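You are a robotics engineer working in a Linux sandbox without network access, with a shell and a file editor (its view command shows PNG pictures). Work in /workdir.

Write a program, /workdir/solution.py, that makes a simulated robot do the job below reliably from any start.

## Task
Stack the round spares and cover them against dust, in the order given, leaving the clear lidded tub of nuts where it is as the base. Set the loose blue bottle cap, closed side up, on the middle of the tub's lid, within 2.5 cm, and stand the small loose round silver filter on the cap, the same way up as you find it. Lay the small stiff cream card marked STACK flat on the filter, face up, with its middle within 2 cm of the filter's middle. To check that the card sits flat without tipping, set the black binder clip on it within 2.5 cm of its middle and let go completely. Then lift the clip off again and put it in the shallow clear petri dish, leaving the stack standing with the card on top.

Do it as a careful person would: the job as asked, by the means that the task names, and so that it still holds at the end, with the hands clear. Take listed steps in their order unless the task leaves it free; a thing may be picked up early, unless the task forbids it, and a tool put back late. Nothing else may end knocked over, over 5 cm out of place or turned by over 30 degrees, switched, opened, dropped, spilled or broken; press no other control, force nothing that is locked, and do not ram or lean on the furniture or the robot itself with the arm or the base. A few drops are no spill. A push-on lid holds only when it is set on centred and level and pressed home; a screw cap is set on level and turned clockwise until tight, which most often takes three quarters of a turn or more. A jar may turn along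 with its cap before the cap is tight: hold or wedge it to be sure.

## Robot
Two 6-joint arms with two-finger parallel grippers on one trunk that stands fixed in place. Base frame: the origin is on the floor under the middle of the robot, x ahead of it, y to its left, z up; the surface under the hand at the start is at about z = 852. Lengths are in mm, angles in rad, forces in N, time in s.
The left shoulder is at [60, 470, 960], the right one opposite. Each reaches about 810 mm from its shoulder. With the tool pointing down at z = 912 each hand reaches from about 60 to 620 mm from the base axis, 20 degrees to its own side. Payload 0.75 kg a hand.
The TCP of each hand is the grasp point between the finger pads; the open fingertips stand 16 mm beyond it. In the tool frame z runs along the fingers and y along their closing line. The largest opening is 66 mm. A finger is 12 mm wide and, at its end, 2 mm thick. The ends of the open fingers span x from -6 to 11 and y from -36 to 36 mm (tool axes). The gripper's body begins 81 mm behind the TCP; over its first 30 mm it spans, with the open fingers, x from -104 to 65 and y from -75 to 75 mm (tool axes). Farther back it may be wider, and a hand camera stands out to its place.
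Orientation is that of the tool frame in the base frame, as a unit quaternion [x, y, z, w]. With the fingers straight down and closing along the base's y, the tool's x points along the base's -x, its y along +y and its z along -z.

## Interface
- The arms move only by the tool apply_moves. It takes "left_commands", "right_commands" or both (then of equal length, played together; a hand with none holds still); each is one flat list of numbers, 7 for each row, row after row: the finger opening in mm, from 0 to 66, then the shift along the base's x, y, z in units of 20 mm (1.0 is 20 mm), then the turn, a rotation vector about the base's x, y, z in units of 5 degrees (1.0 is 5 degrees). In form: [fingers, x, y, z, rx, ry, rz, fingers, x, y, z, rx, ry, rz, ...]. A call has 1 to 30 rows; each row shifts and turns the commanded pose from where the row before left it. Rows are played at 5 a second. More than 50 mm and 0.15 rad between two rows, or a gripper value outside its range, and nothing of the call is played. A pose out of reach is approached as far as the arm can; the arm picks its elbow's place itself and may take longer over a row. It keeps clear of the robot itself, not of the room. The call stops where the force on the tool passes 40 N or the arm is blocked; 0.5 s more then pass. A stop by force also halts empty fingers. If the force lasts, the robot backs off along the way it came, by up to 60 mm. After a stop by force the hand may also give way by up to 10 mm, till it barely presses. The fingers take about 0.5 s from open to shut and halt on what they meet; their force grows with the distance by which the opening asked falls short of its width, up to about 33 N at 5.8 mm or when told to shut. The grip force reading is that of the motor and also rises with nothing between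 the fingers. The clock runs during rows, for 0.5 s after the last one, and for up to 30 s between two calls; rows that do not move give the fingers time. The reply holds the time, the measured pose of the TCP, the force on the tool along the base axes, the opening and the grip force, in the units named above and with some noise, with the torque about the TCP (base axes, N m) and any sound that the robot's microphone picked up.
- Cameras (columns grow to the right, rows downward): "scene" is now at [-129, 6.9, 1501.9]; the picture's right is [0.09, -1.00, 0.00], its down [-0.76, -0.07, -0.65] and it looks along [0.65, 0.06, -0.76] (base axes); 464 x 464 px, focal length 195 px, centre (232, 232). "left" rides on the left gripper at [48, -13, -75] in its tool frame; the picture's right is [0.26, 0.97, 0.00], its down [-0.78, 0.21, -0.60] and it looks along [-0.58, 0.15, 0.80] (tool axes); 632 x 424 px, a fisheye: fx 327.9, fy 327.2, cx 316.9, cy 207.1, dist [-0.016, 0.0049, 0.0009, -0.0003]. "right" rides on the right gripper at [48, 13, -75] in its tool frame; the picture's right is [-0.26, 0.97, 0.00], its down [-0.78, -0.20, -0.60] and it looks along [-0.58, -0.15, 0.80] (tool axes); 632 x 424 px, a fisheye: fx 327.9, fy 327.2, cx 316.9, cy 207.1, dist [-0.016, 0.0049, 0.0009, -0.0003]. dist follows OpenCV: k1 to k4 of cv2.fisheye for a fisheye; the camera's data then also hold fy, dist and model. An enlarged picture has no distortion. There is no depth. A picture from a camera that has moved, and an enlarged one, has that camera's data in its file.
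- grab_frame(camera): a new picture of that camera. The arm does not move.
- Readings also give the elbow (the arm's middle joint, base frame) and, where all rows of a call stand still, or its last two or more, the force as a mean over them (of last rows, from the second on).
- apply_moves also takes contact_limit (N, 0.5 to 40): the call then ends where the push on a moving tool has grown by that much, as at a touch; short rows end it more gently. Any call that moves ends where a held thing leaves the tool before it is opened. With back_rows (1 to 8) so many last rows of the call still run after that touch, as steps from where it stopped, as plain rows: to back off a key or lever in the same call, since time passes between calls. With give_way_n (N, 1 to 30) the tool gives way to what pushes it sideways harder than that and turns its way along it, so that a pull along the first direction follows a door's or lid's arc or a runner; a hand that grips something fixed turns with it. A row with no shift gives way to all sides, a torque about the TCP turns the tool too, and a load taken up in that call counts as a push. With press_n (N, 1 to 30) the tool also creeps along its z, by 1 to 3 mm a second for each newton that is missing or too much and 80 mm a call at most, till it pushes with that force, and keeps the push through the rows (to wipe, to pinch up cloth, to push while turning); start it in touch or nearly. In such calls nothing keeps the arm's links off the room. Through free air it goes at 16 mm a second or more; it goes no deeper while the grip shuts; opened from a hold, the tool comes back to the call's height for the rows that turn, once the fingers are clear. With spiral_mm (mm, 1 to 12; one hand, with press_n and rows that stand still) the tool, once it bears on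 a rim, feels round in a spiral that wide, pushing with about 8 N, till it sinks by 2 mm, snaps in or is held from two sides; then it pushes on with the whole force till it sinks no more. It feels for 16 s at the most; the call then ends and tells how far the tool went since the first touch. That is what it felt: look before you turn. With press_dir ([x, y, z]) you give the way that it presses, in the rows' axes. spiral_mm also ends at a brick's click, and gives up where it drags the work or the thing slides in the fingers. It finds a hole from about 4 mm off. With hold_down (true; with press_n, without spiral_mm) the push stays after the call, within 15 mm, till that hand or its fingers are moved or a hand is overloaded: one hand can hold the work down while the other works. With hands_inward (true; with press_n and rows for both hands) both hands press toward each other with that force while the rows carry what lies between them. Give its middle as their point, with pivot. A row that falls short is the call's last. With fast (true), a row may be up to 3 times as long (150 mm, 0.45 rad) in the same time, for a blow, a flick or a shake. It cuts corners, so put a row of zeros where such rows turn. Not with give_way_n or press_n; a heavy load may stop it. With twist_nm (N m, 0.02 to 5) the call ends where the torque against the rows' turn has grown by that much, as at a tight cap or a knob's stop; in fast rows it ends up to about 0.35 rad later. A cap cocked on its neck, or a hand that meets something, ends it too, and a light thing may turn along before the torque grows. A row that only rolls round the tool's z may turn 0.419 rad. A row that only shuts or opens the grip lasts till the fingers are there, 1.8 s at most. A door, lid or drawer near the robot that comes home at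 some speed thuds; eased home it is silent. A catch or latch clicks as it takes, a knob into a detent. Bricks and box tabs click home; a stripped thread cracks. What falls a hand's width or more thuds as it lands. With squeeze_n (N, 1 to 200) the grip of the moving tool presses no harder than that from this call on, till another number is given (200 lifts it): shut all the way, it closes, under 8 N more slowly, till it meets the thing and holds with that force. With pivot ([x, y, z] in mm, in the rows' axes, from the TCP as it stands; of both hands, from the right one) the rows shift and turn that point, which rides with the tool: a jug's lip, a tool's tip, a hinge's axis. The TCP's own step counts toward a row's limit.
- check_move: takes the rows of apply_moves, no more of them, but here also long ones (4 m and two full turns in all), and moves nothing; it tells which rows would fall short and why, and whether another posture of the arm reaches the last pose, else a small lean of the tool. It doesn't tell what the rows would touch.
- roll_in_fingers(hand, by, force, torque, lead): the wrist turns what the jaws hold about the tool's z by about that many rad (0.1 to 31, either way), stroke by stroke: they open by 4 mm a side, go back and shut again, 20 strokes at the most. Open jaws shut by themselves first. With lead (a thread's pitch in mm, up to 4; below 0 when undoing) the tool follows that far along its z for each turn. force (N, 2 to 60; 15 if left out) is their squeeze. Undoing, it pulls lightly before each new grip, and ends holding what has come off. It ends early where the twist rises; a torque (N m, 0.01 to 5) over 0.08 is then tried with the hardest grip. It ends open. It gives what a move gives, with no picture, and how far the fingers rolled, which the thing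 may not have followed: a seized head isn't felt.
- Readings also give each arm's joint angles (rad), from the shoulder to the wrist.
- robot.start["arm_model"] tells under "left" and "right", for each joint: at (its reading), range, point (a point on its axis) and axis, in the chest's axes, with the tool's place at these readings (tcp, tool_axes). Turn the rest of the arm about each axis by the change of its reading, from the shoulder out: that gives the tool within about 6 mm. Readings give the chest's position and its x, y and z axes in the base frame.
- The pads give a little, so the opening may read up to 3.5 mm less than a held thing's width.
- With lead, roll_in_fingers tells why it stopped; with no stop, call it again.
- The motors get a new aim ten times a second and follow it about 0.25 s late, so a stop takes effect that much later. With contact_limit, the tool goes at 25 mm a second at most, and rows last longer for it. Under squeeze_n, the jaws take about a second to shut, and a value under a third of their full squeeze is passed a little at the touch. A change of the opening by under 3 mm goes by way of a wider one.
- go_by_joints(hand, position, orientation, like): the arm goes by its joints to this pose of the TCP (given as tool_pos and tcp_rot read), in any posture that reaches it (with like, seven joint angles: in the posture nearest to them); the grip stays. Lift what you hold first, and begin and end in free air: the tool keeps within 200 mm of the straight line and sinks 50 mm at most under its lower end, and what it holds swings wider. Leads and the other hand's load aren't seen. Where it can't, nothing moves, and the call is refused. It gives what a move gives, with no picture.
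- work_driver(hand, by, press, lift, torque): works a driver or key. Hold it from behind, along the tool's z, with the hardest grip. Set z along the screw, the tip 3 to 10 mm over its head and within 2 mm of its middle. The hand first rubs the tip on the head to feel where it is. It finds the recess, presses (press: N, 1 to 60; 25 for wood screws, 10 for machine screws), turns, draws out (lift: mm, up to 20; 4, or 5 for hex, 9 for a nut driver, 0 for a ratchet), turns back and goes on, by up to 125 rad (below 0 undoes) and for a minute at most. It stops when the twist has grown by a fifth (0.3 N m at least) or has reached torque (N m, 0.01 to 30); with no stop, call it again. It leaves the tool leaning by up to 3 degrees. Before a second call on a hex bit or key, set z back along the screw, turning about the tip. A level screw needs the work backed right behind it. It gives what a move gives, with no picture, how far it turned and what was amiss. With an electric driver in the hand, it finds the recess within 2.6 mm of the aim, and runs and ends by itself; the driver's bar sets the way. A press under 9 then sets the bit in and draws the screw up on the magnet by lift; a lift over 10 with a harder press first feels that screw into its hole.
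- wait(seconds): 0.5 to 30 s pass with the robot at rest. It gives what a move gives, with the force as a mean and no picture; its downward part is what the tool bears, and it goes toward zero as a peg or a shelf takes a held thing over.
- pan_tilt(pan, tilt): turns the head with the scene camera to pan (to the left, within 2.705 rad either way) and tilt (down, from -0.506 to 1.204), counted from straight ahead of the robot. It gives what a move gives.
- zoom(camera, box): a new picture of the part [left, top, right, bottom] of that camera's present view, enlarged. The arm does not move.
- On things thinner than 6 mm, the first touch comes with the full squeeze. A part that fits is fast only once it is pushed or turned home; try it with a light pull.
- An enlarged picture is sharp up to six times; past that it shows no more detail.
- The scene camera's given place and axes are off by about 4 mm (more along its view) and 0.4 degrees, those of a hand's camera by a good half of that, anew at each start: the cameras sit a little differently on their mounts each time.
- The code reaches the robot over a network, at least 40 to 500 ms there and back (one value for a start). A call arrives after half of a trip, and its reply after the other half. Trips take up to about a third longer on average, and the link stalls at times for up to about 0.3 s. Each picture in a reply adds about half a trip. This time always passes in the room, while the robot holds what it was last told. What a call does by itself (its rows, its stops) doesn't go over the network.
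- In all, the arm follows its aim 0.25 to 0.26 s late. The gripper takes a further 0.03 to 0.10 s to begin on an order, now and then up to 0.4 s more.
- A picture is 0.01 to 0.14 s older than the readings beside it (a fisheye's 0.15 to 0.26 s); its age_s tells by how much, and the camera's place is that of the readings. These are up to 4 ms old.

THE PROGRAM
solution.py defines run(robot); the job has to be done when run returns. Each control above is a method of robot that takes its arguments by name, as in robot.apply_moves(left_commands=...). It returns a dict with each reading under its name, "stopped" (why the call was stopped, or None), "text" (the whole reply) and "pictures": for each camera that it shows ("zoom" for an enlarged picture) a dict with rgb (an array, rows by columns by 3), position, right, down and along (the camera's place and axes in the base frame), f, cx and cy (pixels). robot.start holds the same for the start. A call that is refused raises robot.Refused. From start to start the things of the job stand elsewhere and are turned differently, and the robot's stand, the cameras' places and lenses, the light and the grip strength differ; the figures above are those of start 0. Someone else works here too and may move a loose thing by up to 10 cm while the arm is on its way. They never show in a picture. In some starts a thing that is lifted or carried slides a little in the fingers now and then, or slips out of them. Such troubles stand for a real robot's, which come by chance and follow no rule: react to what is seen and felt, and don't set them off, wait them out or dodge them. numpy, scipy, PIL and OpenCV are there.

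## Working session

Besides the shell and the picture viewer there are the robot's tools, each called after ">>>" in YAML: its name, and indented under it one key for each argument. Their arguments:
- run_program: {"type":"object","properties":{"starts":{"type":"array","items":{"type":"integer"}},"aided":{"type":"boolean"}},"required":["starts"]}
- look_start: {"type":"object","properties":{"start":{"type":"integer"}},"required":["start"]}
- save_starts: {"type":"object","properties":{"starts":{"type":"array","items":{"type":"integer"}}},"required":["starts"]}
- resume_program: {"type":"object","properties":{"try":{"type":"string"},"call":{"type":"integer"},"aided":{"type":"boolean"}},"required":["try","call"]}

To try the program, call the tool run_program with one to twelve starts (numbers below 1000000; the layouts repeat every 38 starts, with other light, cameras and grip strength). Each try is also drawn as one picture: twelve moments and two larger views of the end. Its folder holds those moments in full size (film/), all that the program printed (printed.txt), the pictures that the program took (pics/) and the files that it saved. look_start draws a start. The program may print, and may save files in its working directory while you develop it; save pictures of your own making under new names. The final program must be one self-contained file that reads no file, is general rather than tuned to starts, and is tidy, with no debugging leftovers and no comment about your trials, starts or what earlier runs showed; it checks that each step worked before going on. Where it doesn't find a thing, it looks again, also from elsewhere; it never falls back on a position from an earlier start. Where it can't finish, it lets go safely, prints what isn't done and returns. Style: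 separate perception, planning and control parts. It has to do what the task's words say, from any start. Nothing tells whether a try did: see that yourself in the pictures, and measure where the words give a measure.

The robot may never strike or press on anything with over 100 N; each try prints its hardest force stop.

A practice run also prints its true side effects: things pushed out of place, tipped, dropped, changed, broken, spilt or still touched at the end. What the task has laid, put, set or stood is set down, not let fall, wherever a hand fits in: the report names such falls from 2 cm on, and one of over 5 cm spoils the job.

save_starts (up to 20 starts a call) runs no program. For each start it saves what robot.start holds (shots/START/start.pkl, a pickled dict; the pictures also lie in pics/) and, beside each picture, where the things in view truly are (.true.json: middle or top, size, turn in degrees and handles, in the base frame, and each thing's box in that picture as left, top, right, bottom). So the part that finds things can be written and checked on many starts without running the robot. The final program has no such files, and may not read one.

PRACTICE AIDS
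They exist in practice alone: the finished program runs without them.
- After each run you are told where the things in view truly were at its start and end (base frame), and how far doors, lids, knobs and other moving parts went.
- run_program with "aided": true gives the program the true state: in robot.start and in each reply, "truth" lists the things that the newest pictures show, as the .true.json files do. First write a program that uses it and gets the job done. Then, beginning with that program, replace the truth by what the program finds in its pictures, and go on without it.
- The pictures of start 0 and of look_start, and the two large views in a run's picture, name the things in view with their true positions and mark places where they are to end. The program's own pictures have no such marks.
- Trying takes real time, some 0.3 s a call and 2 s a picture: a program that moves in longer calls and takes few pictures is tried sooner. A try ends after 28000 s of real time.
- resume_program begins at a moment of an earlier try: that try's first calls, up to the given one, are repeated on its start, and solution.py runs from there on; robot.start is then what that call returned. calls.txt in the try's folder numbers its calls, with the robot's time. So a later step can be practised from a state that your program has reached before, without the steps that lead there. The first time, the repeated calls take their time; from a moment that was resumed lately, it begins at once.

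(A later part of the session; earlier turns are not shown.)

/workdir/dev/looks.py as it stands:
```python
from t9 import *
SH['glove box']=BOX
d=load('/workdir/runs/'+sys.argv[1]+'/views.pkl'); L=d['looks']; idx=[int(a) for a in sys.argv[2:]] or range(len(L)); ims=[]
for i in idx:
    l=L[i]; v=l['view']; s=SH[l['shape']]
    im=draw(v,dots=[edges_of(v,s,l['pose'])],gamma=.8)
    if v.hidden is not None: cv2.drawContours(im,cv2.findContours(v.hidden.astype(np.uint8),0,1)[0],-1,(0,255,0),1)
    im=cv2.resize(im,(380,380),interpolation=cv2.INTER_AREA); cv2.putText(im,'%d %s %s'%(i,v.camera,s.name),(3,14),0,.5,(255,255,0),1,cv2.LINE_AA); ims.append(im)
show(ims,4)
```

>>> run_program:
  starts: [5,18,23,26,28,30,31,34,35,37]
  aided: true

```text
start 5: the program ran to its end; ended at 450 s after 236 calls; force stops 0; side effects: none; picture: runs/020_start5/film.png
truly, at the start (base frame, mm): cap middle [550.0, 250.0, 865.0], turned -90.0 degrees; tub lid middle [540.0, 127.0, 973.0], turned 172.0 degrees; spare filter middle [478.0, 366.0, 863.0], turned 3.0 degrees; sample card middle [370.0, -205.0, 918.0], turned -90.0 degrees; binder clip middle [381.0, -114.0, 858.0], turned -11.0 degrees; weighing dish top [354.0, 71.0, 856.0], turned -173.0 degrees; read key middle [243.0, 805.0, 1128.0], slid to -0.0 (shut 0.0, open 2.0); span key middle [244.0, 842.0, 1128.0], slid to -0.0 (shut 0.0, open 2.0); pump button middle [224.0, 747.0, 1042.0], slid to -0.0 (shut 0.0, open 2.0); right lid latch middle [248.0, 685.0, 978.0], turned to 90.0 degrees (shut 0.0, open 90.0); printer flap middle [223.0, 795.0, 985.0], turned to 0.0 degrees (shut 0.0, open 80.0); analyser lid middle [280.0, 932.0, 1181.0], turned to 183.5 degrees (shut 0.0, open 184.0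); clip jaw middle [381.0, -113.0, 864.0], turned to -0.0 degrees (shut 0.0, open 35.0); box of nitrile gloves middle [370.0, -270.0, 885.0], turned -90.0 degrees; power button middle [225.0, 813.0, 914.0], slid to -0.0 (shut 0.0, open 2.0); petri dish middle [354.0, 71.0, 859.0], turned -173.0 degrees
truly, at the end (base frame, mm): cap middle [541.0, 126.0, 987.0], turned -89.0 degrees; tub lid middle [539.0, 129.0, 973.0], turned 172.0 degrees; spare filter middle [538.0, 128.0, 1011.0], turned 3.0 degrees; sample card middle [537.0, 128.0, 1023.0], turned -67.0 degrees; binder clip middle [356.0, 61.0, 862.0], turned 0.0 degrees; weighing dish top [355.0, 71.0, 856.0], turned -172.0 degrees; left toolbox latch middle [532.0, -389.0, 991.0], turned to -0.0 degrees (shut 0.0, open 100.0); box of nitrile gloves middle [370.0, -270.0, 885.0], turned -90.0 degrees; right lid latch middle [248.0, 685.0, 978.0], turned to 90.0 degrees (shut 0.0, open 90.0); mains adaptor middle [504.0, -436.0, 873.0], turned -90.0 degrees; toolbox lid middle [629.0, -510.0, 1020.0], turned to -0.0 degrees (shut 0.0, open 105.0); right toolbox latch middle [542.0, -629.0, 991.0], turned to -0.0 degrees (shut 0.0, open 100.0); tube cap middle [588.0, 518.0, 953.0], turned -90.0 degrees; toolbox handle middle [648.0, -509.0, 1033.0], turned to -0.0 degrees (shut 0.0, open 95.0); result slip middle [497.0, -290.0, 852.0], its own corners [[472.0, -210.0, 852.0], [472.0, -370.0, 852.0], [522.0, -370.0, 853.0], [522.0, -210.0, 852.0]], 100% lying open; pen middle [537.0, -300.0, 857.0], turned -90.0 degrees
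truly, parts that move: read key slides from 0 (shut) to 2 (open) mm: -0 at the start, -0 to -0 on the way, -0 at the end; span key slides from 0 (shut) to 2 (open) mm: -0 at the start, -0 to -0 on the way, -0 at the end; pump button slides from 0 (shut) to 2 (open) mm: -0 at the start, -0 to -0 on the way, -0 at the end; right lid latch turns from 0 (shut) to 90 (open) degrees: 90 at the start, 90 to 90 on the way, 90 at the end; printer flap turns from 0 (shut) to 80 (open) degrees: 0 at the start, 0 to 0 on the way, 0 at the end; analyser lid turns from 0 (shut) to 184 (open) degrees: 183.5 at the start, 183.5 to 183.5 on the way, 183.5 at the end; clip jaw turns from 0 (shut) to 35 (open) degrees: -0 at the start, -0 to -0 on the way, -0 at the end; power button slides from 0 (shut) to 2 (open) mm: -0 at the start, -0 to -0 on the way, -0 at the end
the left hand has lost what it held; trying again
The stack stands with the card on top, and the clip is in the dish.

start 18: the program ran to its end; ended at 400 s after 217 calls; force stops 0; side effects: none; picture: runs/020_start18/film.png
truly, at the start (base frame, mm): cap middle [600.0, 200.0, 865.0], turned -90.0 degrees; tub lid middle [555.0, 73.0, 973.0], turned -18.0 degrees; spare filter middle [438.0, 281.0, 863.0], turned -24.0 degrees; sample card middle [420.0, -255.0, 918.0], turned -90.0 degrees; binder clip middle [448.0, -89.0, 858.0], turned -6.0 degrees; weighing dish top [319.0, 39.0, 856.0], turned 36.0 degrees; read key middle [293.0, 755.0, 1128.0], slid to -0.0 (shut 0.0, open 2.0); span key middle [294.0, 792.0, 1128.0], slid to -0.0 (shut 0.0, open 2.0); pump button middle [274.0, 697.0, 1042.0], slid to -0.0 (shut 0.0, open 2.0); print button middle [275.0, 792.0, 1042.0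], slid to -0.0 (shut 0.0, open 2.0); ignite key middle [295.0, 867.0, 1128.0], slid to -0.0 (shut 0.0, open 2.0); analyser lid middle [330.0, 882.0, 1181.0], turned to 183.5 degrees (shut 0.0, open 184.0); printer flap middle [273.0, 745.0, 985.0], turned to 0.0 degrees (shut 0.0, open 80.0); right lid latch middle [298.0, 635.0, 978.0], turned to 90.0 degrees (shut 0.0, open 90.0); power button middle [275.0, 763.0, 914.0], slid to -0.0 (shut 0.0, open 2.0); petri dish middle [319.0, 39.0, 859.0], turned 36.0 degrees
truly, at the end (base frame, mm): cap middle [555.0, 74.0, 987.0], turned -85.0 degrees; tub lid middle [549.0, 78.0, 973.0], turned -19.0 degrees; spare filter middle [553.0, 75.0, 1011.0], turned -62.0 degrees; sample card middle [551.0, 76.0, 1023.0], turned -76.0 degrees; binder clip middle [323.0, 21.0, 862.0], turned -12.0 degrees; weighing dish top [319.0, 39.0, 856.0], turned 36.0 degrees; right lid latch middle [298.0, 635.0, 978.0], turned to 90.0 degrees (shut 0.0, open 90.0); box of nitrile gloves middle [420.0, -320.0, 885.0], turned -90.0 degrees; left toolbox latch middle [582.0, -439.0, 991.0], turned to -0.0 degrees (shut 0.0, open 100.0)
truly, parts that move: read key slides from 0 (shut) to 2 (open) mm: -0 at the start, -0 to -0 on the way, -0 at the end; span key slides from 0 (shut) to 2 (open) mm: -0 at the start, -0 to -0 on the way, -0 at the end; pump button slides from 0 (shut) to 2 (open) mm: -0 at the start, -0 to -0 on the way, -0 at the end; print button slides from 0 (shut) to 2 (open) mm: -0 at the start, -0 to -0 on the way, -0 at the end; ignite key slides from 0 (shut) to 2 (open) mm: -0 at the start, -0 to -0 on the way, -0 at the end; analyser lid turns from 0 (shut) to 184 (open) degrees: 183.5 at the start, 183.5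 to 183.5 on the way, 183.5 at the end; printer flap turns from 0 (shut) to 80 (open) degrees: 0 at the start, 0 to 0 on the way, 0 at the end; right lid latch turns from 0 (shut) to 90 (open) degrees: 90 at the start, 90 to 90 on the way, 90 at the end
the left hand has lost what it held; trying again
The stack stands with the card on top, and the clip is in the dish.

start 23: the program ran to its end; ended at 554 s after 239 calls; force stops 0; side effects: none; picture: runs/020_start23/film.png
truly, at the start (base frame, mm): cap middle [550.0, 250.0, 865.0], turned -90.0 degrees; tub lid middle [538.0, 97.0, 973.0], turned 106.0 degrees; spare filter middle [375.0, 244.0, 863.0], turned 5.0 degrees; sample card middle [370.0, -205.0, 918.0], turned -90.0 degrees; binder clip middle [366.0, -120.0, 858.0], turned 60.0 degrees; weighing dish top [332.0, 28.0, 856.0], turned 117.0 degrees; clip jaw middle [365.0, -120.0, 864.0], turned to -0.0 degrees (shut 0.0, open 35.0); petri dish middle [332.0, 28.0, 859.0], turned 117.0 degrees; box of nitrile gloves middle [370.0, -270.0, 885.0], turned -90.0 degrees; tub of tube nuts middle [538.0, 97.0, 911.0], turned 106.0 degrees; tube nut middle [519.0, 97.0, 862.0], turned 129.0 degrees; tube nut middle [533.0, 115.0, 862.0], turned 106.0 degrees; mains connector middle [504.0, -61.0, 860.0], turned 0.0 degrees; tube nut middle [532.0, 79.0, 862.0], turned 152.0 degrees; tube nut middle [553.0, 85.0, 862.0], turned 175.0 degrees; result slip middle [497.0, -290.0, 852.0], its own corners [[472.0, -210.0, 852.0], [472.0, -370.0, 852.0], [522.0, -370.0, 853.0], [522.0, -210.0, 852.0]], 100% lying open
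truly, at the end (base frame, mm): cap middle [539.0, 96.0, 987.0], turned -84.0 degrees; tub lid middle [535.0, 99.0, 973.0], turned 106.0 degrees; spare filter middle [537.0, 97.0, 1011.0], turned -25.0 degrees; sample card middle [537.0, 97.0, 1023.0], turned -59.0 degrees; binder clip middle [340.0, 30.0, 862.0], turned 65.0 degrees; weighing dish top [335.0, 34.0, 856.0], turned 117.0 degrees; left toolbox latch middle [532.0, -389.0, 991.0], turned to -0.0 degrees (shut 0.0, open 100.0); box of nitrile gloves middle [371.0, -268.0, 885.0], turned -90.0 degrees; mains adaptor middle [504.0, -436.0, 873.0], turned -90.0 degrees; toolbox lid middle [629.0, -510.0, 1020.0], turned to -0.0 degrees (shut 0.0, open 105.0); right toolbox latch middle [542.0, -629.0, 991.0], turned to -0.0 degrees (shut 0.0, open 100.0); toolbox handle middle [648.0, -509.0, 1033.0], turned to -0.0 degrees (shut 0.0, open 95.0); tube cap middle [588.0, 518.0, 953.0], turned -90.0 degrees; result slip middle [497.0, -290.0, 852.0], its own corners [[472.0, -210.0, 852.0], [472.0, -370.0, 852.0], [522.0, -370.0, 853.0], [522.0, -210.0, 852.0]], 100% lying open; tube cap middle [588.0, 560.0, 953.0], turned -90.0 degrees
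truly, parts that move: clip jaw turns from 0 (shut) to 35 (open) degrees: -0 at the start, -0 to -0 on the way, -0 at the end; right lid latch turns from 0 (shut) to 90 (open) degrees: 90 at the start, 90 to 90 on the way, 90 at the end; left toolbox latch turns from 0 (shut) to 100 (open) degrees: -0 at the start, -0 to -0 on the way, -0 at the end; toolbox lid turns from 0 (shut) to 105 (open) degrees: -0 at the start, -0 to -0 on the way, -0 at the end; right toolbox latch turns from 0 (shut) to 100 (open) degrees: -0 at the start, -0 to -0 on the way, -0 at the end; toolbox handle turns from 0 (shut) to 95 (open) degrees: -0 at the start, -0 to -0 on the way, -0 at the end; tool drawer slides from 0 (shut) to 360 (open) mm: 0 at the start, 0 to 0 on the way, 0 at the end
the card is not where it was; trying again
The stack stands with the card on top, and the clip is in the dish.

start 26: the program ran to its end; ended at 633 s after 259 calls; force stops 0; side effects: none; picture: runs/020_start26/film.png
truly, at the start (base frame, mm): cap middle [600.0, 250.0, 865.0], turned -90.0 degrees; tub lid middle [667.0, 120.0, 973.0], turned 95.0 degrees; spare filter middle [445.0, 288.0, 863.0], turned 107.0 degrees; sample card middle [420.0, -205.0, 918.0], turned -90.0 degrees; binder clip middle [490.0, -99.0, 858.0], turned -108.0 degrees; weighing dish top [411.0, 152.0, 856.0], turned -149.0 degrees; pump button middle [274.0, 747.0, 1042.0], slid to -0.0 (shut 0.0, open 2.0); right lid latch middle [298.0, 685.0, 978.0], turned to 90.0 degrees (shut 0.0, open 90.0); read key middle [293.0, 805.0, 1128.0], slid to -0.0 (shut 0.0, open 2.0); span key middle [293.0, 842.0, 1128.0], slid to -0.0 (shut 0.0, open 2.0); printer flap middle [272.0, 795.0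, 985.0], turned to -0.0 degrees (shut 0.0, open 80.0); print button middle [275.0, 843.0, 1042.0], slid to -0.0 (shut 0.0, open 2.0); zero key middle [294.0, 879.0, 1128.0], slid to -0.0 (shut 0.0, open 2.0); power button middle [275.0, 813.0, 914.0], slid to -0.0 (shut 0.0, open 2.0); ignite key middle [295.0, 917.0, 1128.0], slid to -0.0 (shut 0.0, open 2.0); analyser lid middle [330.0, 932.0, 1181.0], turned to 183.5 degrees (shut 0.0, open 184.0)
truly, at the end (base frame, mm): cap middle [655.0, 129.0, 987.0], turned -76.0 degrees; tub lid middle [666.0, 120.0, 973.0], turned 95.0 degrees; spare filter middle [652.0, 130.0, 1011.0], turned 87.0 degrees; sample card middle [651.0, 131.0, 1023.0], turned -62.0 degrees; binder clip middle [412.0, 151.0, 862.0], turned -96.0 degrees; weighing dish top [411.0, 152.0, 856.0], turned -149.0 degrees; left toolbox latch middle [582.0, -389.0, 991.0], turned to -0.0 degrees (shut 0.0, open 100.0); box of nitrile gloves middle [421.0, -264.0, 885.0], turned -89.0 degrees; clip jaw middle [412.0, 151.0, 868.0], turned to -0.0 degrees (shut 0.0, open 35.0); mains adaptor middle [554.0, -436.0, 873.0], turned -90.0 degrees; petri dish middle [411.0, 152.0, 859.0], turned -149.0 degrees
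truly, parts that move: pump button slides from 0 (shut) to 2 (open) mm: -0 at the start, -0 to -0 on the way, -0 at the end; right lid latch turns from 0 (shut) to 90 (open) degrees: 90 at the start, 90 to 90 on the way, 90 at the end; read key slides from 0 (shut) to 2 (open) mm: -0 at the start, -0 to -0 on the way, -0 at the end; span key slides from 0 (shut) to 2 (open) mm: -0 at the start, -0 to -0 on the way, -0 at the end; printer flap turns from 0 (shut) to 80 (open) degrees: -0 at the start, -0 to -0 on the way, -0 at the end; print button slides from 0 (shut) to 2 (open) mm: -0 at the start, -0 to -0 on the way, -0 at the end; zero key slides from 0 (shut) to 2 (open) mm: -0 at the start, -0 to -0 on the way, -0 at the end; power button slides from 0 (shut) to 2 (open) mm: -0 at the start, -0 to -0 on the way, -0 at the end
the card is not where it was; trying again
The stack stands with the card on top, and the clip is in the dish.

start 28: the program ran to its end; ended at 400 s after 196 calls; force stops 0; side effects: none; picture: runs/020_start28/film.png
truly, at the start (base frame, mm): cap middle [550.0, 250.0, 865.0], turned -90.0 degrees; tub lid middle [600.0, 92.0, 973.0], turned -29.0 degrees; spare filter middle [475.0, 211.0, 863.0], turned 58.0 degrees; sample card middle [370.0, -205.0, 918.0], turned -90.0 degrees; binder clip middle [439.0, -58.0, 858.0], turned -113.0 degrees; weighing dish top [415.0, 111.0, 856.0], turned 50.0 degrees; box of nitrile gloves middle [370.0, -270.0, 885.0], turned -90.0 degrees; petri dish middle [415.0, 111.0, 859.0], turned 50.0 degrees; clip jaw middle [439.0, -59.0, 864.0], turned to -0.0 degrees (shut 0.0, open 35.0); mains connector middle [504.0, -61.0, 860.0], turned 0.0 degrees; tub of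 tube nuts middle [600.0, 92.0, 911.0], turned -29.0 degrees; result slip middle [497.0, -290.0, 852.0], its own corners [[472.0, -210.0, 852.0], [472.0, -370.0, 852.0], [522.0, -370.0, 853.0], [522.0, -210.0, 852.0]], 100% lying open; tube nut middle [581.0, 90.0, 862.0], turned 40.0 degrees; left toolbox latch middle [532.0, -389.0, 991.0], turned to -0.0 degrees (shut 0.0, open 100.0); pen middle [537.0, -300.0, 857.0], turned -90.0 degrees; tool drawer middle [393.0, 220.0, 719.0], slid to 0.0 (shut 0.0, open 360.0)
truly, at the end (base frame, mm): cap middle [600.0, 91.0, 987.0], turned -76.0 degrees; tub lid middle [599.0, 93.0, 973.0], turned -29.0 degrees; spare filter middle [599.0, 91.0, 1011.0], turned 77.0 degrees; sample card middle [599.0, 93.0, 1023.0], turned -64.0 degrees; binder clip middle [415.0, 115.0, 862.0], turned -173.0 degrees; weighing dish top [415.0, 111.0, 856.0], turned 50.0 degrees; left toolbox latch middle [532.0, -389.0, 991.0], turned to -0.0 degrees (shut 0.0, open 100.0); box of nitrile gloves middle [370.0, -270.0, 885.0], turned -90.0 degrees; right lid latch middle [248.0, 685.0, 978.0], turned to 90.0 degrees (shut 0.0, open 90.0); mains adaptor middle [504.0, -436.0, 873.0], turned -90.0 degrees; toolbox lid middle [629.0, -510.0, 1020.0], turned to -0.0 degrees (shut 0.0, open 105.0); right toolbox latch middle [542.0, -629.0, 991.0], turned to -0.0 degrees (shut 0.0, open 100.0); tube cap middle [588.0, 518.0, 953.0], turned -90.0 degrees; result slip middle [497.0, -290.0, 852.0], its own corners [[472.0, -210.0, 852.0], [472.0, -370.0, 852.0], [522.0, -370.0, 853.0], [522.0, -210.0, 852.0]], 100% lying open; toolbox handle middle [648.0, -509.0, 1033.0], turned to -0.0 degrees (shut 0.0, open 95.0)
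truly, parts that move: clip jaw turns from 0 (shut) to 35 (open) degrees: -0 at the start, -0 to -0 on the way, -0 at the end; left toolbox latch turns from 0 (shut) to 100 (open) degrees: -0 at the start, -0 to -0 on the way, -0 at the end; tool drawer slides from 0 (shut) to 360 (open) mm: 0 at the start, 0 to 0 on the way, 0 at the end; right lid latch turns from 0 (shut) to 90 (open) degrees: 90 at the start, 90 to 90 on the way, 90 at the end; toolbox lid turns from 0 (shut) to 105 (open) degrees: -0 at the start, -0 to -0 on the way, -0 at the end; right toolbox latch turns from 0 (shut) to 100 (open) degrees: -0 at the start, -0 to -0 on the way, -0 at the end; toolbox handle turns from 0 (shut) to 95 (open) degrees: -0 at the start, -0 to -0 on the way, -0 at the end
The stack stands with the card on top, and the clip is in the dish.

start 30: the program ran to its end; ended at 478 s after 225 calls; force stops 0; side effects: none; picture: runs/020_start30/film.png
truly, at the start (base frame, mm): cap middle [600.0, 250.0, 865.0], turned -90.0 degrees; tub lid middle [551.0, 128.0, 973.0], turned 176.0 degrees; spare filter middle [486.0, 341.0, 863.0], turned -172.0 degrees; sample card middle [420.0, -205.0, 918.0], turned -90.0 degrees; binder clip middle [428.0, -121.0, 858.0], turned -36.0 degrees; weighing dish top [315.0, 214.0, 856.0], turned -166.0 degrees; petri dish middle [315.0, 214.0, 859.0], turned -166.0 degrees; clip jaw middle [428.0, -120.0, 864.0], turned to -0.0 degrees (shut 0.0, open 35.0); box of nitrile gloves middle [420.0, -270.0, 885.0], turned -90.0 degrees; tub of tube nuts middle [551.0, 128.0, 911.0], turned 176.0 degrees; tube nut middle [532.0, 129.0, 862.0], turned 176.0 degrees; tube nut middle [544.0, 110.0, 862.0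], turned -161.0 degrees; mains connector middle [554.0, -61.0, 860.0], turned 0.0 degrees; tube nut middle [566.0, 116.0, 862.0], turned -138.0 degrees; result slip middle [547.0, -290.0, 852.0], its own corners [[522.0, -210.0, 852.0], [522.0, -370.0, 852.0], [572.0, -370.0, 853.0], [572.0, -210.0, 852.0]], 100% lying open; tool drawer middle [443.0, 220.0, 719.0], slid to 0.0 (shut 0.0, open 360.0)
truly, at the end (base frame, mm): cap middle [552.0, 127.0, 987.0], turned -91.0 degrees; tub lid middle [549.0, 130.0, 973.0], turned 176.0 degrees; spare filter middle [550.0, 127.0, 1011.0], turned -166.0 degrees; sample card middle [548.0, 127.0, 1023.0], turned -59.0 degrees; binder clip middle [323.0, 205.0, 862.0], turned 14.0 degrees; weighing dish top [320.0, 216.0, 856.0], turned -166.0 degrees; left toolbox latch middle [582.0, -389.0, 991.0], turned to -0.0 degrees (shut 0.0, open 100.0); box of nitrile gloves middle [420.0, -270.0, 885.0], turned -90.0 degrees; right lid latch middle [298.0, 685.0, 978.0], turned to 90.0 degrees (shut 0.0, open 90.0); clip jaw middle [322.0, 206.0, 868.0], turned to -0.0 degrees (shut 0.0, open 35.0); petri dish middle [320.0, 216.0, 859.0], turned -166.0 degrees; mains adaptor middle [554.0, -436.0, 873.0], turned -90.0 degrees
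truly, parts that move: clip jaw turns from 0 (shut) to 35 (open) degrees: -0 at the start, -0 to -0 on the way, -0 at the end; tool drawer slides from 0 (shut) to 360 (open) mm: 0 at the start, 0 to 0 on the way, 0 at the end; right lid latch turns from 0 (shut) to 90 (open) degrees: 90 at the start, 90 to 90 on the way, 90 at the end; left toolbox latch turns from 0 (shut) to 100 (open) degrees: -0 at the start, -0 to -0 on the way, -0 at the end; toolbox lid turns from 0 (shut) to 105 (open) degrees: -0 at the start, -0 to -0 on the way, -0 at the end
The stack stands with the card on top, and the clip is in the dish.

start 31: the program ran to its end; ended at 425 s after 221 calls; force stops 0; side effects: none; picture: runs/020_start31/film.png
truly, at the start (base frame, mm): cap middle [600.0, 300.0, 865.0], turned -90.0 degrees; tub lid middle [581.0, 132.0, 973.0], turned 101.0 degrees; spare filter middle [520.0, 400.0, 863.0], turned -38.0 degrees; sample card middle [420.0, -155.0, 918.0], turned -90.0 degrees; binder clip middle [535.0, -129.0, 858.0], turned 99.0 degrees; weighing dish top [358.0, 168.0, 856.0], turned 63.0 degrees; petri dish middle [358.0, 168.0, 859.0], turned 63.0 degrees; box of nitrile gloves middle [420.0, -220.0, 885.0], turned -90.0 degrees; tub of tube nuts middle [581.0, 132.0, 911.0], turned 101.0 degrees; tube nut middle [562.0, 134.0, 862.0], turned 124.0 degrees; clip jaw middle [535.0, -129.0, 864.0], turned to -0.0 degrees (shut 0.0, open 35.0); tube nut middle [573.0, 115.0, 862.0], turned 147.0 degrees; mains connector middle [554.0, -11.0, 860.0], turned 0.0 degrees; tube nut middle [598.0, 141.0, 862.0], turned -167.0 degrees; tube nut middle [595.0, 119.0, 862.0], turned 170.0 degrees; tool drawer middle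 [443.0, 270.0, 719.0], slid to 0.0 (shut 0.0, open 360.0)
truly, at the end (base frame, mm): cap middle [580.0, 132.0, 987.0], turned -91.0 degrees; tub lid middle [580.0, 132.0, 973.0], turned 101.0 degrees; spare filter middle [580.0, 128.0, 1011.0], turned -32.0 degrees; sample card middle [577.0, 129.0, 1023.0], turned -69.0 degrees; binder clip middle [359.0, 169.0, 862.0], turned -173.0 degrees; weighing dish top [358.0, 168.0, 856.0], turned 63.0 degrees; left toolbox latch middle [582.0, -339.0, 991.0], turned to -0.0 degrees (shut 0.0, open 100.0); box of nitrile gloves middle [420.0, -220.0, 885.0], turned -90.0 degrees; clip jaw middle [359.0, 168.0, 868.0], turned to -0.0 degrees (shut 0.0, open 35.0); petri dish middle [358.0, 168.0, 859.0], turned 63.0 degrees; right toolbox latch middle [592.0, -579.0, 991.0], turned to -0.0 degrees (shut 0.0, open 100.0); mains adaptor middle [554.0, -386.0, 873.0], turned -90.0 degrees
truly, parts that move: clip jaw turns from 0 (shut) to 35 (open) degrees: -0 at the start, -0 to -0 on the way, -0 at the end; tool drawer slides from 0 (shut) to 360 (open) mm: 0 at the start, 0 to 0 on the way, 0 at the end; right lid latch turns from 0 (shut) to 90 (open) degrees: 90 at the start, 90 to 90 on the way, 90 at the end; right toolbox latch turns from 0 (shut) to 100 (open) degrees: -0 at the start, -0 to -0 on the way, -0 at the end; left toolbox latch turns from 0 (shut) to 100 (open) degrees: -0 at the start, -0 to -0 on the way, -0 at the end; toolbox lid turns from 0 (shut) to 105 (open) degrees: -0 at the start, -0 to -0 on the way, -0 at the end; toolbox handle turns from 0 (shut) to 95 (open) degrees: -0 at the start, -0 to -0 on the way, -0 at the end
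The stack stands with the card on top, and the clip is in the dish.

start 34: the program ran to its end; ended at 360 s after 196 calls; force stops 0; side effects: none; picture: runs/020_start34/film.png
truly, at the start (base frame, mm): cap middle [600.0, 300.0, 865.0], turned -90.0 degrees; tub lid middle [642.0, 197.0, 973.0], turned -81.0 degrees; spare filter middle [370.0, 334.0, 863.0], turned 4.0 degrees; sample card middle [420.0, -155.0, 918.0], turned -90.0 degrees; binder clip middle [426.0, -52.0, 858.0], turned 159.0 degrees; weighing dish top [484.0, 87.0, 856.0], turned -27.0 degrees; clip jaw middle [426.0, -52.0, 864.0], turned to -0.0 degrees (shut 0.0, open 35.0); box of nitrile gloves middle [420.0, -220.0, 885.0], turned -90.0 degrees; petri dish middle [484.0, 87.0, 859.0], turned -27.0 degrees; tub of tube nuts middle [642.0, 197.0, 911.0], turned -81.0 degrees; mains connector middle [554.0, -11.0, 860.0], turned 0.0 degrees; tube nut middle [628.0, 210.0, 862.0], turned -12.0 degrees; tool drawer middle [443.0, 270.0, 719.0], slid to 0.0 (shut 0.0, open 360.0); result slip middle [547.0, -240.0, 852.0], its own corners [[522.0, -160.0, 852.0], [522.0, -320.0, 852.0], [572.0, -320.0, 853.0], [572.0, -160.0, 852.0]], 100% lying open; pen middle [587.0, -250.0, 857.0], turned -90.0 degrees
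truly, at the end (base frame, mm): cap middle [638.0, 199.0, 987.0], turned -75.0 degrees; tub lid middle [635.0, 200.0, 973.0], turned -81.0 degrees; spare filter middle [638.0, 199.0, 1011.0], turned -11.0 degrees; sample card middle [635.0, 199.0, 1023.0], turned -60.0 degrees; binder clip middle [485.0, 88.0, 862.0], turned -167.0 degrees; weighing dish top [484.0, 87.0, 856.0], turned -27.0 degrees; left toolbox latch middle [582.0, -339.0, 991.0], turned to -0.0 degrees (shut 0.0, open 100.0); box of nitrile gloves middle [420.0, -220.0, 885.0], turned -90.0 degrees; right toolbox latch middle [592.0, -579.0, 991.0], turned to -0.0 degrees (shut 0.0, open 100.0); mains adaptor middle [554.0, -386.0, 873.0], turned -90.0 degrees
truly, parts that move: clip jaw turns from 0 (shut) to 35 (open) degrees: -0 at the start, -0 to -0 on the way, -0 at the end; tool drawer slides from 0 (shut) to 360 (open) mm: 0 at the start, 0 to 0 on the way, 0 at the end; right lid latch turns from 0 (shut) to 90 (open) degrees: 90 at the start, 90 to 90 on the way, 90 at the end; right toolbox latch turns from 0 (shut) to 100 (open) degrees: -0 at the start, -0 to -0 on the way, -0 at the end; toolbox lid turns from 0 (shut) to 105 (open) degrees: -0 at the start, -0 to -0 on the way, -0 at the end; left toolbox latch turns from 0 (shut) to 100 (open) degrees: -0 at the start, -0 to -0 on the way, -0 at the end; toolbox handle turns from 0 (shut) to 95 (open) degrees: -0 at the start, -0 to -0 on the way, -0 at the end
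The stack stands with the card on top, and the clip is in the dish.

start 35: the program ran to its end; ended at 414 s after 214 calls; force stops 0; side effects: none; picture: runs/020_start35/film.png
truly, at the start (base frame, mm): cap middle [550.0, 200.0, 865.0], turned -90.0 degrees; tub lid middle [578.0, 91.0, 973.0], turned 174.0 degrees; spare filter middle [431.0, 178.0, 863.0], turned 173.0 degrees; sample card middle [370.0, -255.0, 918.0], turned -90.0 degrees; binder clip middle [421.0, -141.0, 858.0], turned 95.0 degrees; weighing dish top [323.0, -45.0, 856.0], turned 114.0 degrees; petri dish middle [323.0, -45.0, 859.0], turned 114.0 degrees; box of nitrile gloves middle [370.0, -320.0, 885.0], turned -90.0 degrees; clip jaw middle [421.0, -141.0, 864.0], turned to -0.0 degrees (shut 0.0, open 35.0); mains connector middle [504.0, -111.0, 860.0], turned 0.0 degrees; tub of tube nuts middle [578.0, 91.0, 911.0], turned 174.0 degrees; result slip middle [497.0, -340.0, 852.0], its own corners [[472.0, -260.0, 852.0], [472.0, -420.0, 852.0], [522.0, -420.0, 853.0], [522.0, -260.0, 852.0]], 100% lying open; left toolbox latch middle [532.0, -439.0, 991.0], turned to -0.0 degrees (shut 0.0, open 100.0); pen middle [537.0, -350.0, 857.0], turned -90.0 degrees; tool drawer middle [393.0, 170.0, 719.0], slid to 0.0 (shut 0.0, open 360.0); calibration record middle [612.0, -147.0, 852.0], its own corners [[538.0, -42.0, 852.0], [538.0, -252.0, 852.0], [686.0, -252.0, 852.0], [686.0, -42.0, 853.0]], 100% lying open
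truly, at the end (base frame, mm): cap middle [574.0, 92.0, 987.0], turned -74.0 degrees; tub lid middle [577.0, 92.0, 973.0], turned 175.0 degrees; spare filter middle [572.0, 92.0, 1011.0], turned -165.0 degrees; sample card middle [568.0, 94.0, 1023.0], turned -52.0 degrees; binder clip middle [323.0, -44.0, 862.0], turned -8.0 degrees; weighing dish top [323.0, -45.0, 856.0], turned 114.0 degrees; left toolbox latch middle [532.0, -439.0, 991.0], turned to -0.0 degrees (shut 0.0, open 100.0); box of nitrile gloves middle [370.0, -320.0, 885.0], turned -90.0 degrees; right lid latch middle [248.0, 635.0, 978.0], turned to 90.0 degrees (shut 0.0, open 90.0); tube cap middle [588.0, 468.0, 953.0], turned -90.0 degrees; result slip middle [497.0, -340.0, 852.0], its own corners [[472.0, -260.0, 852.0], [472.0, -420.0, 852.0], [522.0, -420.0, 853.0], [522.0, -260.0, 852.0]], 100% lying open; mains adaptor middle [504.0, -486.0, 873.0], turned -90.0 degrees; tube cap middle [588.0, 510.0, 953.0], turned -90.0 degrees; printer roll middle [512.0, 500.0, 864.0], turned -90.0 degrees; pen middle [537.0, -350.0, 857.0], turned -90.0 degrees; toolbox lid middle [629.0, -560.0, 1020.0], turned to -0.0 degrees (shut 0.0, open 105.0)
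truly, parts that move: clip jaw turns from 0 (shut) to 35 (open) degrees: -0 at the start, -0 to -0 on the way, -0 at the end; left toolbox latch turns from 0 (shut) to 100 (open) degrees: -0 at the start, -0 to -0 on the way, -0 at the end; tool drawer slides from 0 (shut) to 360 (open) mm: 0 at the start, 0 to 0 on the way, 0 at the end; right lid latch turns from 0 (shut) to 90 (open) degrees: 90 at the start, 90 to 90 on the way, 90 at the end; toolbox lid turns from 0 (shut) to 105 (open) degrees: -0 at the start, -0 to -0 on the way, -0 at the end
the fingers did not close on the clip; trying again
The stack stands with the card on top, and the clip is in the dish.

start 37: the program ran to its end; ended at 424 s after 192 calls; force stops 0; side effects: none; picture: runs/020_start37/film.png
truly, at the start (base frame, mm): cap middle [550.0, 200.0, 865.0], turned -90.0 degrees; tub lid middle [491.0, 71.0, 973.0], turned -6.0 degrees; spare filter middle [363.0, 318.0, 863.0], turned -114.0 degrees; sample card middle [370.0, -255.0, 918.0], turned -90.0 degrees; binder clip middle [392.0, -142.0, 858.0], turned -111.0 degrees; weighing dish top [346.0, 151.0, 856.0], turned -42.0 degrees; read key middle [243.0, 755.0, 1128.0], slid to -0.0 (shut 0.0, open 2.0); span key middle [243.0, 792.0, 1128.0], slid to -0.0 (shut 0.0, open 2.0); pump button middle [223.0, 697.0, 1042.0], slid to -0.0 (shut 0.0, open 2.0); print button middle [225.0, 792.0, 1042.0], slid to -0.0 (shut 0.0, open 2.0); analyser lid middle [280.0, 882.0, 1181.0], turned to 183.5 degrees (shut 0.0, open 184.0); printer flap middle [222.0, 745.0, 985.0], turned to 0.0 degrees (shut 0.0, open 80.0); right lid latch middle [248.0, 635.0, 978.0], turned to 90.0 degrees (shut 0.0,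 open 90.0); power button middle [225.0, 763.0, 914.0], slid to -0.0 (shut 0.0, open 2.0); clip jaw middle [392.0, -142.0, 864.0], turned to -0.0 degrees (shut 0.0, open 35.0); dust cap middle [220.0, 896.0, 916.0], turned -91.0 degrees
truly, at the end (base frame, mm): cap middle [489.0, 71.0, 987.0], turned -89.0 degrees; tub lid middle [488.0, 73.0, 973.0], turned -7.0 degrees; spare filter middle [487.0, 72.0, 1011.0], turned -161.0 degrees; sample card middle [485.0, 72.0, 1023.0], turned -76.0 degrees; binder clip middle [345.0, 156.0, 862.0], turned -105.0 degrees; weighing dish top [348.0, 158.0, 856.0], turned -42.0 degrees; left toolbox latch middle [532.0, -439.0, 991.0], turned to -0.0 degrees (shut 0.0, open 100.0); right lid latch middle [248.0, 635.0, 978.0], turned to 90.0 degrees (shut 0.0, open 90.0); box of nitrile gloves middle [370.0, -320.0, 885.0], turned -90.0 degrees; tube cap middle [588.0, 468.0, 953.0], turned -90.0 degrees; clip jaw middle [346.0, 156.0, 868.0], turned to -0.0 degrees (shut 0.0, open 35.0); tube cap middle [588.0, 510.0, 953.0], turned -90.0 degrees; result slip middle [497.0, -340.0, 852.0], its own corners [[472.0, -260.0, 852.0], [472.0, -420.0, 852.0], [522.0, -420.0, 853.0], [522.0, -260.0, 852.0]], 100% lying open; mains adaptor middle [504.0, -486.0, 873.0], turned -90.0 degrees; petri dish middle [348.0, 158.0, 859.0], turned -42.0 degrees; printer roll middle [512.0, 500.0, 864.0], turned -90.0 degrees
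truly, parts that move: read key slides from 0 (shut) to 2 (open) mm: -0 at the start, -0 to -0 on the way, -0 at the end; span key slides from 0 (shut) to 2 (open) mm: -0 at the start, -0 to -0 on the way, -0 at the end; pump button slides from 0 (shut) to 2 (open) mm: -0 at the start, -0 to -0 on the way, -0 at the end; print button slides from 0 (shut) to 2 (open) mm: -0 at the start, -0 to -0 on the way, -0 at the end; analyser lid turns from 0 (shut) to 184 (open) degrees: 183.5 at the start, 183.5 to 183.5 on the way, 183.5 at the end; printer flap turns from 0 (shut) to 80 (open) degrees: 0 at the start, 0 to 0 on the way, 0 at the end; right lid latch turns from 0 (shut) to 90 (open) degrees: 90 at the start, 90 to 90 on the way, 90 at the end; power button slides from 0 (shut) to 2 (open) mm: -0 at the start, -0 to -0 on the way, -0 at the end
The stack stands with the card on top, and the clip is in the dish.
```

```bash
cd /workdir/runs && for r in 5 18 35; do echo == $r; grep -n "MISHAP" -B9 -A9 020_start$r/log.txt | sed 's/np.float64//g' | cut -c1-200; done
```

```text
== 5
100-[170 t327 v50] scene dish 0.55 [0.01 0.05 0.  ] 0.00
101-[170 t327 v50] plan clip 1.62
102-[172 t338 v51] close clip 0.63 [-2.14  1.71  2.51] -1.02
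103-[180 t350 v51] settle 0.78
104-[181 t350 v52] close clip 0.70 [ 0.66 -1.47 -0.43] -0.47
105-[182 t354 v52] eased [-1.66  0.45 -0.98]
106-[184 t358 v52] dipped [-1.64  3.33 -0.99]
107-[185 t359 v52] width 25.40
108-[187 t364 v52] force left [-2.0, 0.0, 0.1] q3 1.26
109:[187 t364 v52] MISHAP the left hand has lost what it held
110-[188 t364 v53] TRUE mishap ('clip', ([546.0, 125.0, 1029.0], 35.0, 0, [1022.0, 1035.0])) ('card', ([537.0, 128.0, 1023.0], -68.0, 0, [1022.0, 1023.0]))
111-[190 t369 v53] search clip scene [(0.32, [542.0, 121.0, 1022.0]), (0.31, [780.0, 171.0, 852.0]), (0.31, [772.0, 253.0, 852.0])]
112-[199 t369 v53] search clip scene [(0.61, [546.0, 124.0, 1022.0]), (0.33, [630.0, 520.0, 852.0]), (0.33, [535.0, 183.0, 1022.0])]
113-[200 t369 v54] scene card 0.90 [-0.16 -0.33  0.  ] -0.56
114-[201 t369 v55] scene dish 0.57 [0.08 0.02 0.  ] 0.00
115-[201 t369 v55] plan clip 1.62
116-[204 t392 v56] close clip 0.58 [-0.74  0.97  1.73] 0.98
117-[210 t401 v56] settle 0.98
118-[211 t401 v57] close clip 0.65 [ 0.08 -0.36  0.42] -0.96
== 18
125-[200 t371 v63] eased [-1.3  -0.98  1.03]
126-[203 t375 v63] dipped [-1.19  0.14 -2.09]
127-[204 t376 v63] width 25.40
128-[207 t381 v64] TRUE lifted ('clip', ([558.0, 72.0, 1068.0], 51.0, 3, [1060.0, 1075.0])) ('card', ([551.0, 76.0, 1023.0], -76.0, 0, [1022.0, 1023.0]))
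129-[208 t381 v65] held clip 0.54 [-1.65  3.44  0.47] [ 0.36 -0.35  0.74] 25.40
130-[208 t381 v65] place clip 1.15
131-[211 t389 v66] close dish 0.50 [ 3.12 -1.09 -1.51] 0.00
132-[212 t389 v67] held clip 0.55 [ 0.03 -1.84 -3.07] [-0.54  1.66 -0.39] 25.40
133-[213 t392 v67] force left [0.7, -0.1, -0.2] q3 1.88
134:[213 t392 v67] MISHAP the left hand has lost what it held
135-[214 t392 v68] TRUE mishap ('clip', ([323.0, 21.0, 862.0], -12.0, 0, [856.0, 868.0])) ('card', ([551.0, 76.0, 1023.0], -76.0, 0, [1022.0, 1023.0]))
136-[216 t398 v68] search clip scene [(0.55, [327.0, 24.0, 856.0]), (0.48, [330.0, 23.0, 852.0]), (0.31, [334.0, 23.0, 852.0])]
137-[216 t398 v68] DONE clip dish
138-[216 t398 v68] TRUE done ('clip', ([323.0, 21.0, 862.0], -12.0, 0, [856.0, 868.0])) ('card', ([551.0, 76.0, 1023.0], -76.0, 0, [1022.0, 1023.0]))
139-[217 t398 v69] scene card 0.91 [-0.08  0.24  0.  ] 0.11
140-[217 t398 v69] DONE card filter
141-[217 t398 v69] TRUE done ('card', ([551.0, 76.0, 1023.0], -76.0, 0, [1022.0, 1023.0])) ('filter', ([553.0, 75.0, 1011.0], -62.0, 0, [1000.0, 1022.0]))
142-[217 t398 v69] cpu 66.81
== 35
76-[130 t252 v39] scene card 0.83 [0.06 0.02 0.  ] -0.01
77-[130 t252 v39] plan clip inf
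78-[130 t252 v39] relay right 4.48 [416.66 -80.69 851.58]
79-[133 t262 v40] close clip 0.81 [0.3  0.59 0.38] 1.05
80-[141 t274 v40] settle 1.31
81-[142 t274 v41] close clip 0.04 [ 0.95 -1.32  0.36] -0.30
82-[143 t277 v41] eased [1.38 0.75 2.87]
83-[146 t281 v41] dipped [1.48 0.86 2.88]
84-[147 t284 v41] width 0.00
85:[148 t286 v41] MISHAP the fingers did not close on the clip
86-[149 t286 v42] TRUE mishap ('clip', ([419.0, -76.0, 858.0], 78.0, 0, [852.0, 864.0])) ('card', ([574.0, 90.0, 1023.0], -51.0, 0, [1022.0, 1023.0]))
87-[152 t294 v43] scene clip 0.02 [ 2.22 -0.84  0.  ] 1.21
88-[153 t294 v43] search clip scene [(0.61, [423.0, -78.0, 852.0]), (0.28, [460.0, -271.0, 918.0]), (0.25, [524.0, -300.0, 852.0])]
89-[154 t294 v44] scene card 0.84 [-0.01  0.01  0.  ] 0.02
90-[154 t294 v44] plan clip 2.72
91-[157 t306 v45] close clip 0.80 [-1.6   1.61  1.5 ] 0.96
92-[158 t309 v45] force left [-13.8, 23.9, 0.5] q3 0.83
93-[159 t310 v45] settle 1.10
94-[160 t310 v46] close clip 0.67 [ 0.07  0.07 -0.12] 0.19
```

```bash
cd /workdir/runs && for r in 23 26; do echo == $r; grep  "MISHAP\|slide\|pressed\|dragged\|slid\|search card\|search glove\|plan card\|\] (\[\|held card" 020_start$r/log.txt | sed 's/np.float64//g' | cut -c1-190; done
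```

```text
== 23
[41 t72 v-1] search card scene [(0.74, [373.0, -204.0, 917.0]), (0.44, [538.0, -30.0, 917.0]), (0.44, [390.0, -204.0, 917.0])]
[42 t72 v-1] search glove box scene [(0.36, [375.0, -269.0, 851.0]), (0.26, [401.0, -263.0, 851.0]), (0.25, [284.0, -270.0, 851.0])]
[96 t204 v27] plan card 3.29
[102 t224 v30] MISHAP the card is not where it was
[107 t237 v32] search card scene [(0.81, [391.0, -254.0, 917.0])]
[109 t237 v34] plan card inf
[109 t237 v34] slide [((4.8), array([-0., 53.,  0.])), ((5.6), array([-60.,  -0.,   0.])), ((inf), array([  0., -87.,   0.])), ((inf), array([27.,  0.,  0.]))]
[119 t269 v35] pressed right [2.64 1.65 3.93] [-0.1 61.   0. ]
[121 t282 v35] dragged [ 4.05 63.91  5.62]
[124 t293 v35] search card scene [(0.87, [391.0, -254.0, 917.0])]
[125 t293 v35] search glove box scene [(0.36, [374.0, -270.0, 851.0]), (0.26, [330.0, -224.0, 851.0]), (0.21, [421.0, -266.0, 851.0])]
[126 t293 v36] TRUE slid ('card', ([389.0, -255.0, 918.0], -92.0, 0, [918.0, 918.0])) ('filter', ([539.0, 96.0, 1011.0], -25.0, 0, [1000.0, 1022.0]))
[126 t293 v36] ([370.0, -270.0, 885.0], -90.0, 0, [852.0, 918.0])
[129 t293 v39] plan card inf
[129 t293 v39] slide [((4.8), array([ 0., 54.,  0.])), ((5.6), array([-61.,   0.,   0.])), ((inf), array([ -0., -86.,   0.])), ((inf), array([27., -0.,  0.]))]
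[139 t323 v40] pressed right [3.1  0.4  3.69] [ 0.07 61.    0.  ]
[141 t336 v40] dragged [ 3.15 62.11  4.04]
[144 t347 v40] search card scene [(0.73, [393.0, -204.0, 917.0])]
[145 t347 v40] search glove box scene [(0.37, [375.0, -267.0, 851.0]), (0.25, [415.0, -265.0, 851.0]), (0.23, [421.0, -265.0, 851.0])]
[146 t347 v41] TRUE slid ('card', ([390.0, -203.0, 918.0], -91.0, 0, [918.0, 918.0])) ('filter', ([539.0, 96.0, 1011.0], -25.0, 0, [1000.0, 1022.0]))
[146 t347 v41] ([371.0, -268.0, 885.0], -90.0, 0, [852.0, 918.0])
[149 t347 v44] plan card 3.34
[162 t385 v48] held card 0.82 [ 0.66 -4.73 -1.  ] [-0.18 -0.69  0.75] 0.00
[165 t392 v50] held card 0.86 [-4.39 -0.12 -0.4 ] [0.12 0.03 0.09] 0.00
[171 t400 v52] held card 0.83 [1.45 0.09 0.01] [0.01 0.04 0.08] 0.00
== 26
[44 t86 v-1] search card scene [(0.69, [418.0, -205.0, 918.0]), (0.43, [578.0, -30.0, 918.0]), (0.42, [610.0, -56.0, 918.0])]
[45 t86 v-1] search glove box scene [(0.33, [420.0, -270.0, 852.0]), (0.2, [461.0, -268.0, 852.0]), (0.19, [451.0, -268.0, 852.0])]
[102 t227 v27] plan card 2.47
[108 t246 v30] MISHAP the card is not where it was
[113 t259 v32] search card scene [(0.86, [432.0, -286.0, 918.0])]
[115 t259 v34] plan card inf
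[115 t259 v34] slide [((4.2), array([-0., 86.,  0.])), ((inf), array([-57.,  -0.,   0.])), ((inf), array([  0., -54.,   0.])), ((inf), array([31.,  0.,  0.]))]
[126 t294 v35] pressed right [2.72 1.79 3.53] [-0.24 61.    0.  ]
[128 t307 v35] dragged [ 3.09 62.76  5.94]
[131 t318 v35] search card scene [(0.84, [432.0, -286.0, 918.0])]
[132 t318 v35] search glove box scene [(0.39, [419.0, -271.0, 852.0]), (0.27, [375.0, -225.0, 852.0]), (0.2, [457.0, -269.0, 852.0])]
[133 t318 v36] TRUE slid ('card', ([435.0, -285.0, 918.0], -90.0, 0, [918.0, 918.0])) ('filter', ([653.0, 129.0, 1011.0], 88.0, 0, [1000.0, 1022.0]))
[133 t318 v36] ([420.0, -270.0, 885.0], -90.0, 0, [852.0, 918.0])
[136 t318 v39] plan card inf
[136 t318 v39] slide [((4.3), array([-0., 85.,  0.])), ((inf), array([-60.,  -0.,   0.])), ((inf), array([  0., -55.,   0.])), ((inf), array([28.,  0.,  0.]))]
[145 t348 v40] pressed right [ 1.76 -0.31  3.16] [-0.24 61.    0.  ]
[147 t362 v40] dragged [ 1.27 60.33  3.69]
[150 t373 v40] search card scene [(0.84, [432.0, -238.0, 918.0])]
[151 t373 v40] search glove box scene [(0.42, [420.0, -268.0, 852.0]), (0.26, [375.0, -222.0, 852.0]), (0.24, [441.0, -267.0, 852.0])]
[152 t373 v41] TRUE slid ('card', ([435.0, -236.0, 918.0], -88.0, 0, [918.0, 918.0])) ('filter', ([653.0, 129.0, 1011.0], 88.0, 0, [1000.0, 1022.0]))
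[152 t373 v41] ([420.0, -267.0, 885.0], -90.0, 0, [852.0, 918.0])
[155 t373 v44] plan card inf
[155 t373 v44] slide [((3.7), array([-0., 38.,  0.])), ((5.5), array([-57.,  -0.,   0.])), ((inf), array([   1., -102.,    0.])), ((inf), array([31.,  0.,  0.]))]
[164 t403 v45] pressed right [1.91 2.95 3.35] [-0.42 49.45  0.  ]
[166 t414 v45] dragged [ 2.58 52.42  3.7 ]
[169 t425 v45] search card scene [(0.75, [431.0, -194.0, 918.0])]
[170 t425 v45] search glove box scene [(0.36, [421.0, -264.0, 852.0]), (0.2, [461.0, -262.0, 852.0]), (0.19, [450.0, -260.0, 852.0])]
[171 t425 v46] TRUE slid ('card', ([434.0, -195.0, 918.0], -88.0, 0, [918.0, 918.0])) ('filter', ([653.0, 129.0, 1011.0], 88.0, 0, [1000.0, 1022.0]))
[171 t425 v46] ([421.0, -264.0, 885.0], -89.0, 0, [852.0, 918.0])
[174 t425 v49] plan card 2.31
[186 t460 v53] held card 0.78 [-0.25 -1.28  0.66] [-0.93 -0.06  0.59] 0.00
[189 t467 v55] held card 0.84 [-3.7   0.49 -0.77] [ 0.39  0.35 -0.04] 0.00
[193 t473 v57] held card 0.81 [4.57 0.76 0.29] [-0.2   0.01  0.28] 0.00
```

```bash
cd /workdir/runs && for r in 016_start* 020_start*; do echo "$r $(grep -h 'held clip' $r/log.txt | sed -E 's/.*held clip ([0-9.]+) \[ *([-0-9.]+) +([-0-9.]+) +([-0-9.]+) *\] \[ *([-0-9.]+) +([-0-9.]+) +([-0-9.]+) *\].*/(\4,\6)/' | tr '\n' ' ')"; done; cd ../dev; python3 looks.py 020_start18 62 63 65 67 68 56 57 58; grep -n "lost\|left the tool" ../runs/020_start18/calls.txt ../runs/020_start5/calls.txt | cut -c1-300
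```

```text
016_start11 (0.36,-2.23) (0.19,0.03) (0.58,0.04) (0.13,0.04) (-1.15,-0.03) (-0.32,-0.37) 
016_start13 (0.9,-0.4) (-1.21,-0.01) (-0.18,-0.03) (0.64,-0.37) (0.41,0.07) (0.89,0.05) (1.01,-1.51) (-0.53,-0.) (0.08,-0.19) 
016_start14 (1.24,-1.57) (0.7,0.) (0.66,0.) (0.41,-1.73) (0.92,-3.94) (0.44,0.05) 
016_start16 (0.76,-0.06) (-4.67,-0.39) (-0.1,-0.) (0.37,0.2) (-0.87,-1.31) (0.39,0.01) (-0.37,-0.89) (-0.18,0.23) (-0.22,0.01) 
016_start17 (0.48,-0.24) (-0.06,-0.24) (0.16,-0.18) (-0.1,-0.12) (-1.99,0.34) (1.71,-0.43) 
016_start2 (-3.71,5.86) (-0.05,0.61) (1.08,0.36) (3.48,0.41) (-0.58,-0.99) (-0.58,0.64) (0.95,-1.25) (1.14,0.1) (0.32,-0.13) 
016_start21 (2.52,0.77) (-0.12,-0.18) (-0.07,-0.58) (-0.26,-0.86) (-0.19,0.42) (-0.69,3.89) (-0.16,-0.38) (-0.29,-0.03) (0.03,-0.22) 
016_start27 (-0.52,-0.01) (0.2,-0.12) (-0.5,1.38) (1.17,-1.) (0.56,0.16) (1.2,0.1) (-0.44,-0.05) (0.4,0.1) (-0.04,0.07) 
016_start4 (-0.87,-1.93) (-0.09,-0.09) (-0.23,-0.17) (-0.24,-0.25) (1.14,-6.12) (-0.96,5.09) 
016_start5 
016_start7 (0.67,-0.54) (2.28,0.16) (-1.75,0.6) (0.3,0.47) (0.88,0.07) (-0.44,0.07) (1.19,-0.66) (0.44,-1.15) (0.93,0.01) 
016_start8 (0.12,-0.32) (-1.61,0.26) (0.43,0.14) (-0.96,-1.27) (-0.26,-0.68) (-0.05,-0.02) (1.44,-7.38) (-0.68,-0.09) (-0.88,1.28) 
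020_start18 (-0.94,-0.13) (-1.65,0.14) (-0.59,-0.06) (-0.47,-6.11) (-1.24,-0.61) (0.24,0.03) (0.47,-0.35) (-3.07,1.66) 
020_start23 (-0.04,-0.59) (-0.08,-0.12) (0.49,-0.06) (0.16,0.27) (-2.51,-0.2) (1.86,-0.66) 
020_start26 (1.55,-1.45) (0.21,0.06) (0.13,-1.84) (-0.15,-0.22) (-2.85,-2.21) (0.1,-0.33) 
020_start28 (1.,-0.27) (0.79,-4.97) (1.19,-2.2) (-0.79,-0.85) (-0.69,-0.) (0.48,0.04) 
020_start30 (0.05,-0.82) (-0.69,-0.36) (-0.8,-0.1) (0.66,-2.53) (-1.9,1.46) (0.78,0.02) (1.76,-0.4) (0.71,-0.08) (0.81,-0.03) 
020_start31 (-0.53,0.07) (0.16,-0.) (0.15,-0.06) (-3.51,-7.28) (0.29,-0.12) (0.65,2.65) (-0.87,-0.03) (-2.68,-1.39) (0.32,-0.21) 
020_start34 (0.38,-8.15) (0.49,-0.26) (0.19,-0.18) (-2.59,-0.27) (1.67,-0.89) (-1.59,-1.63) 
020_start35 (1.9,-2.23) (-1.25,1.57) (-2.8,0.25) (1.86,-9.2) (-0.44,-0.13) (-0.61,-0.27) 
020_start37 (2.15,-2.09) (-0.14,0.08) (0.38,-1.37) (-0.42,-0.09) (-0.72,-0.15) (0.39,-0.42) 
020_start5 (1.27,0.79) (-0.3,-1.) (0.37,0.06) (-0.07,-1.16) (0.15,-0.06) (0.21,-0.25) 
```

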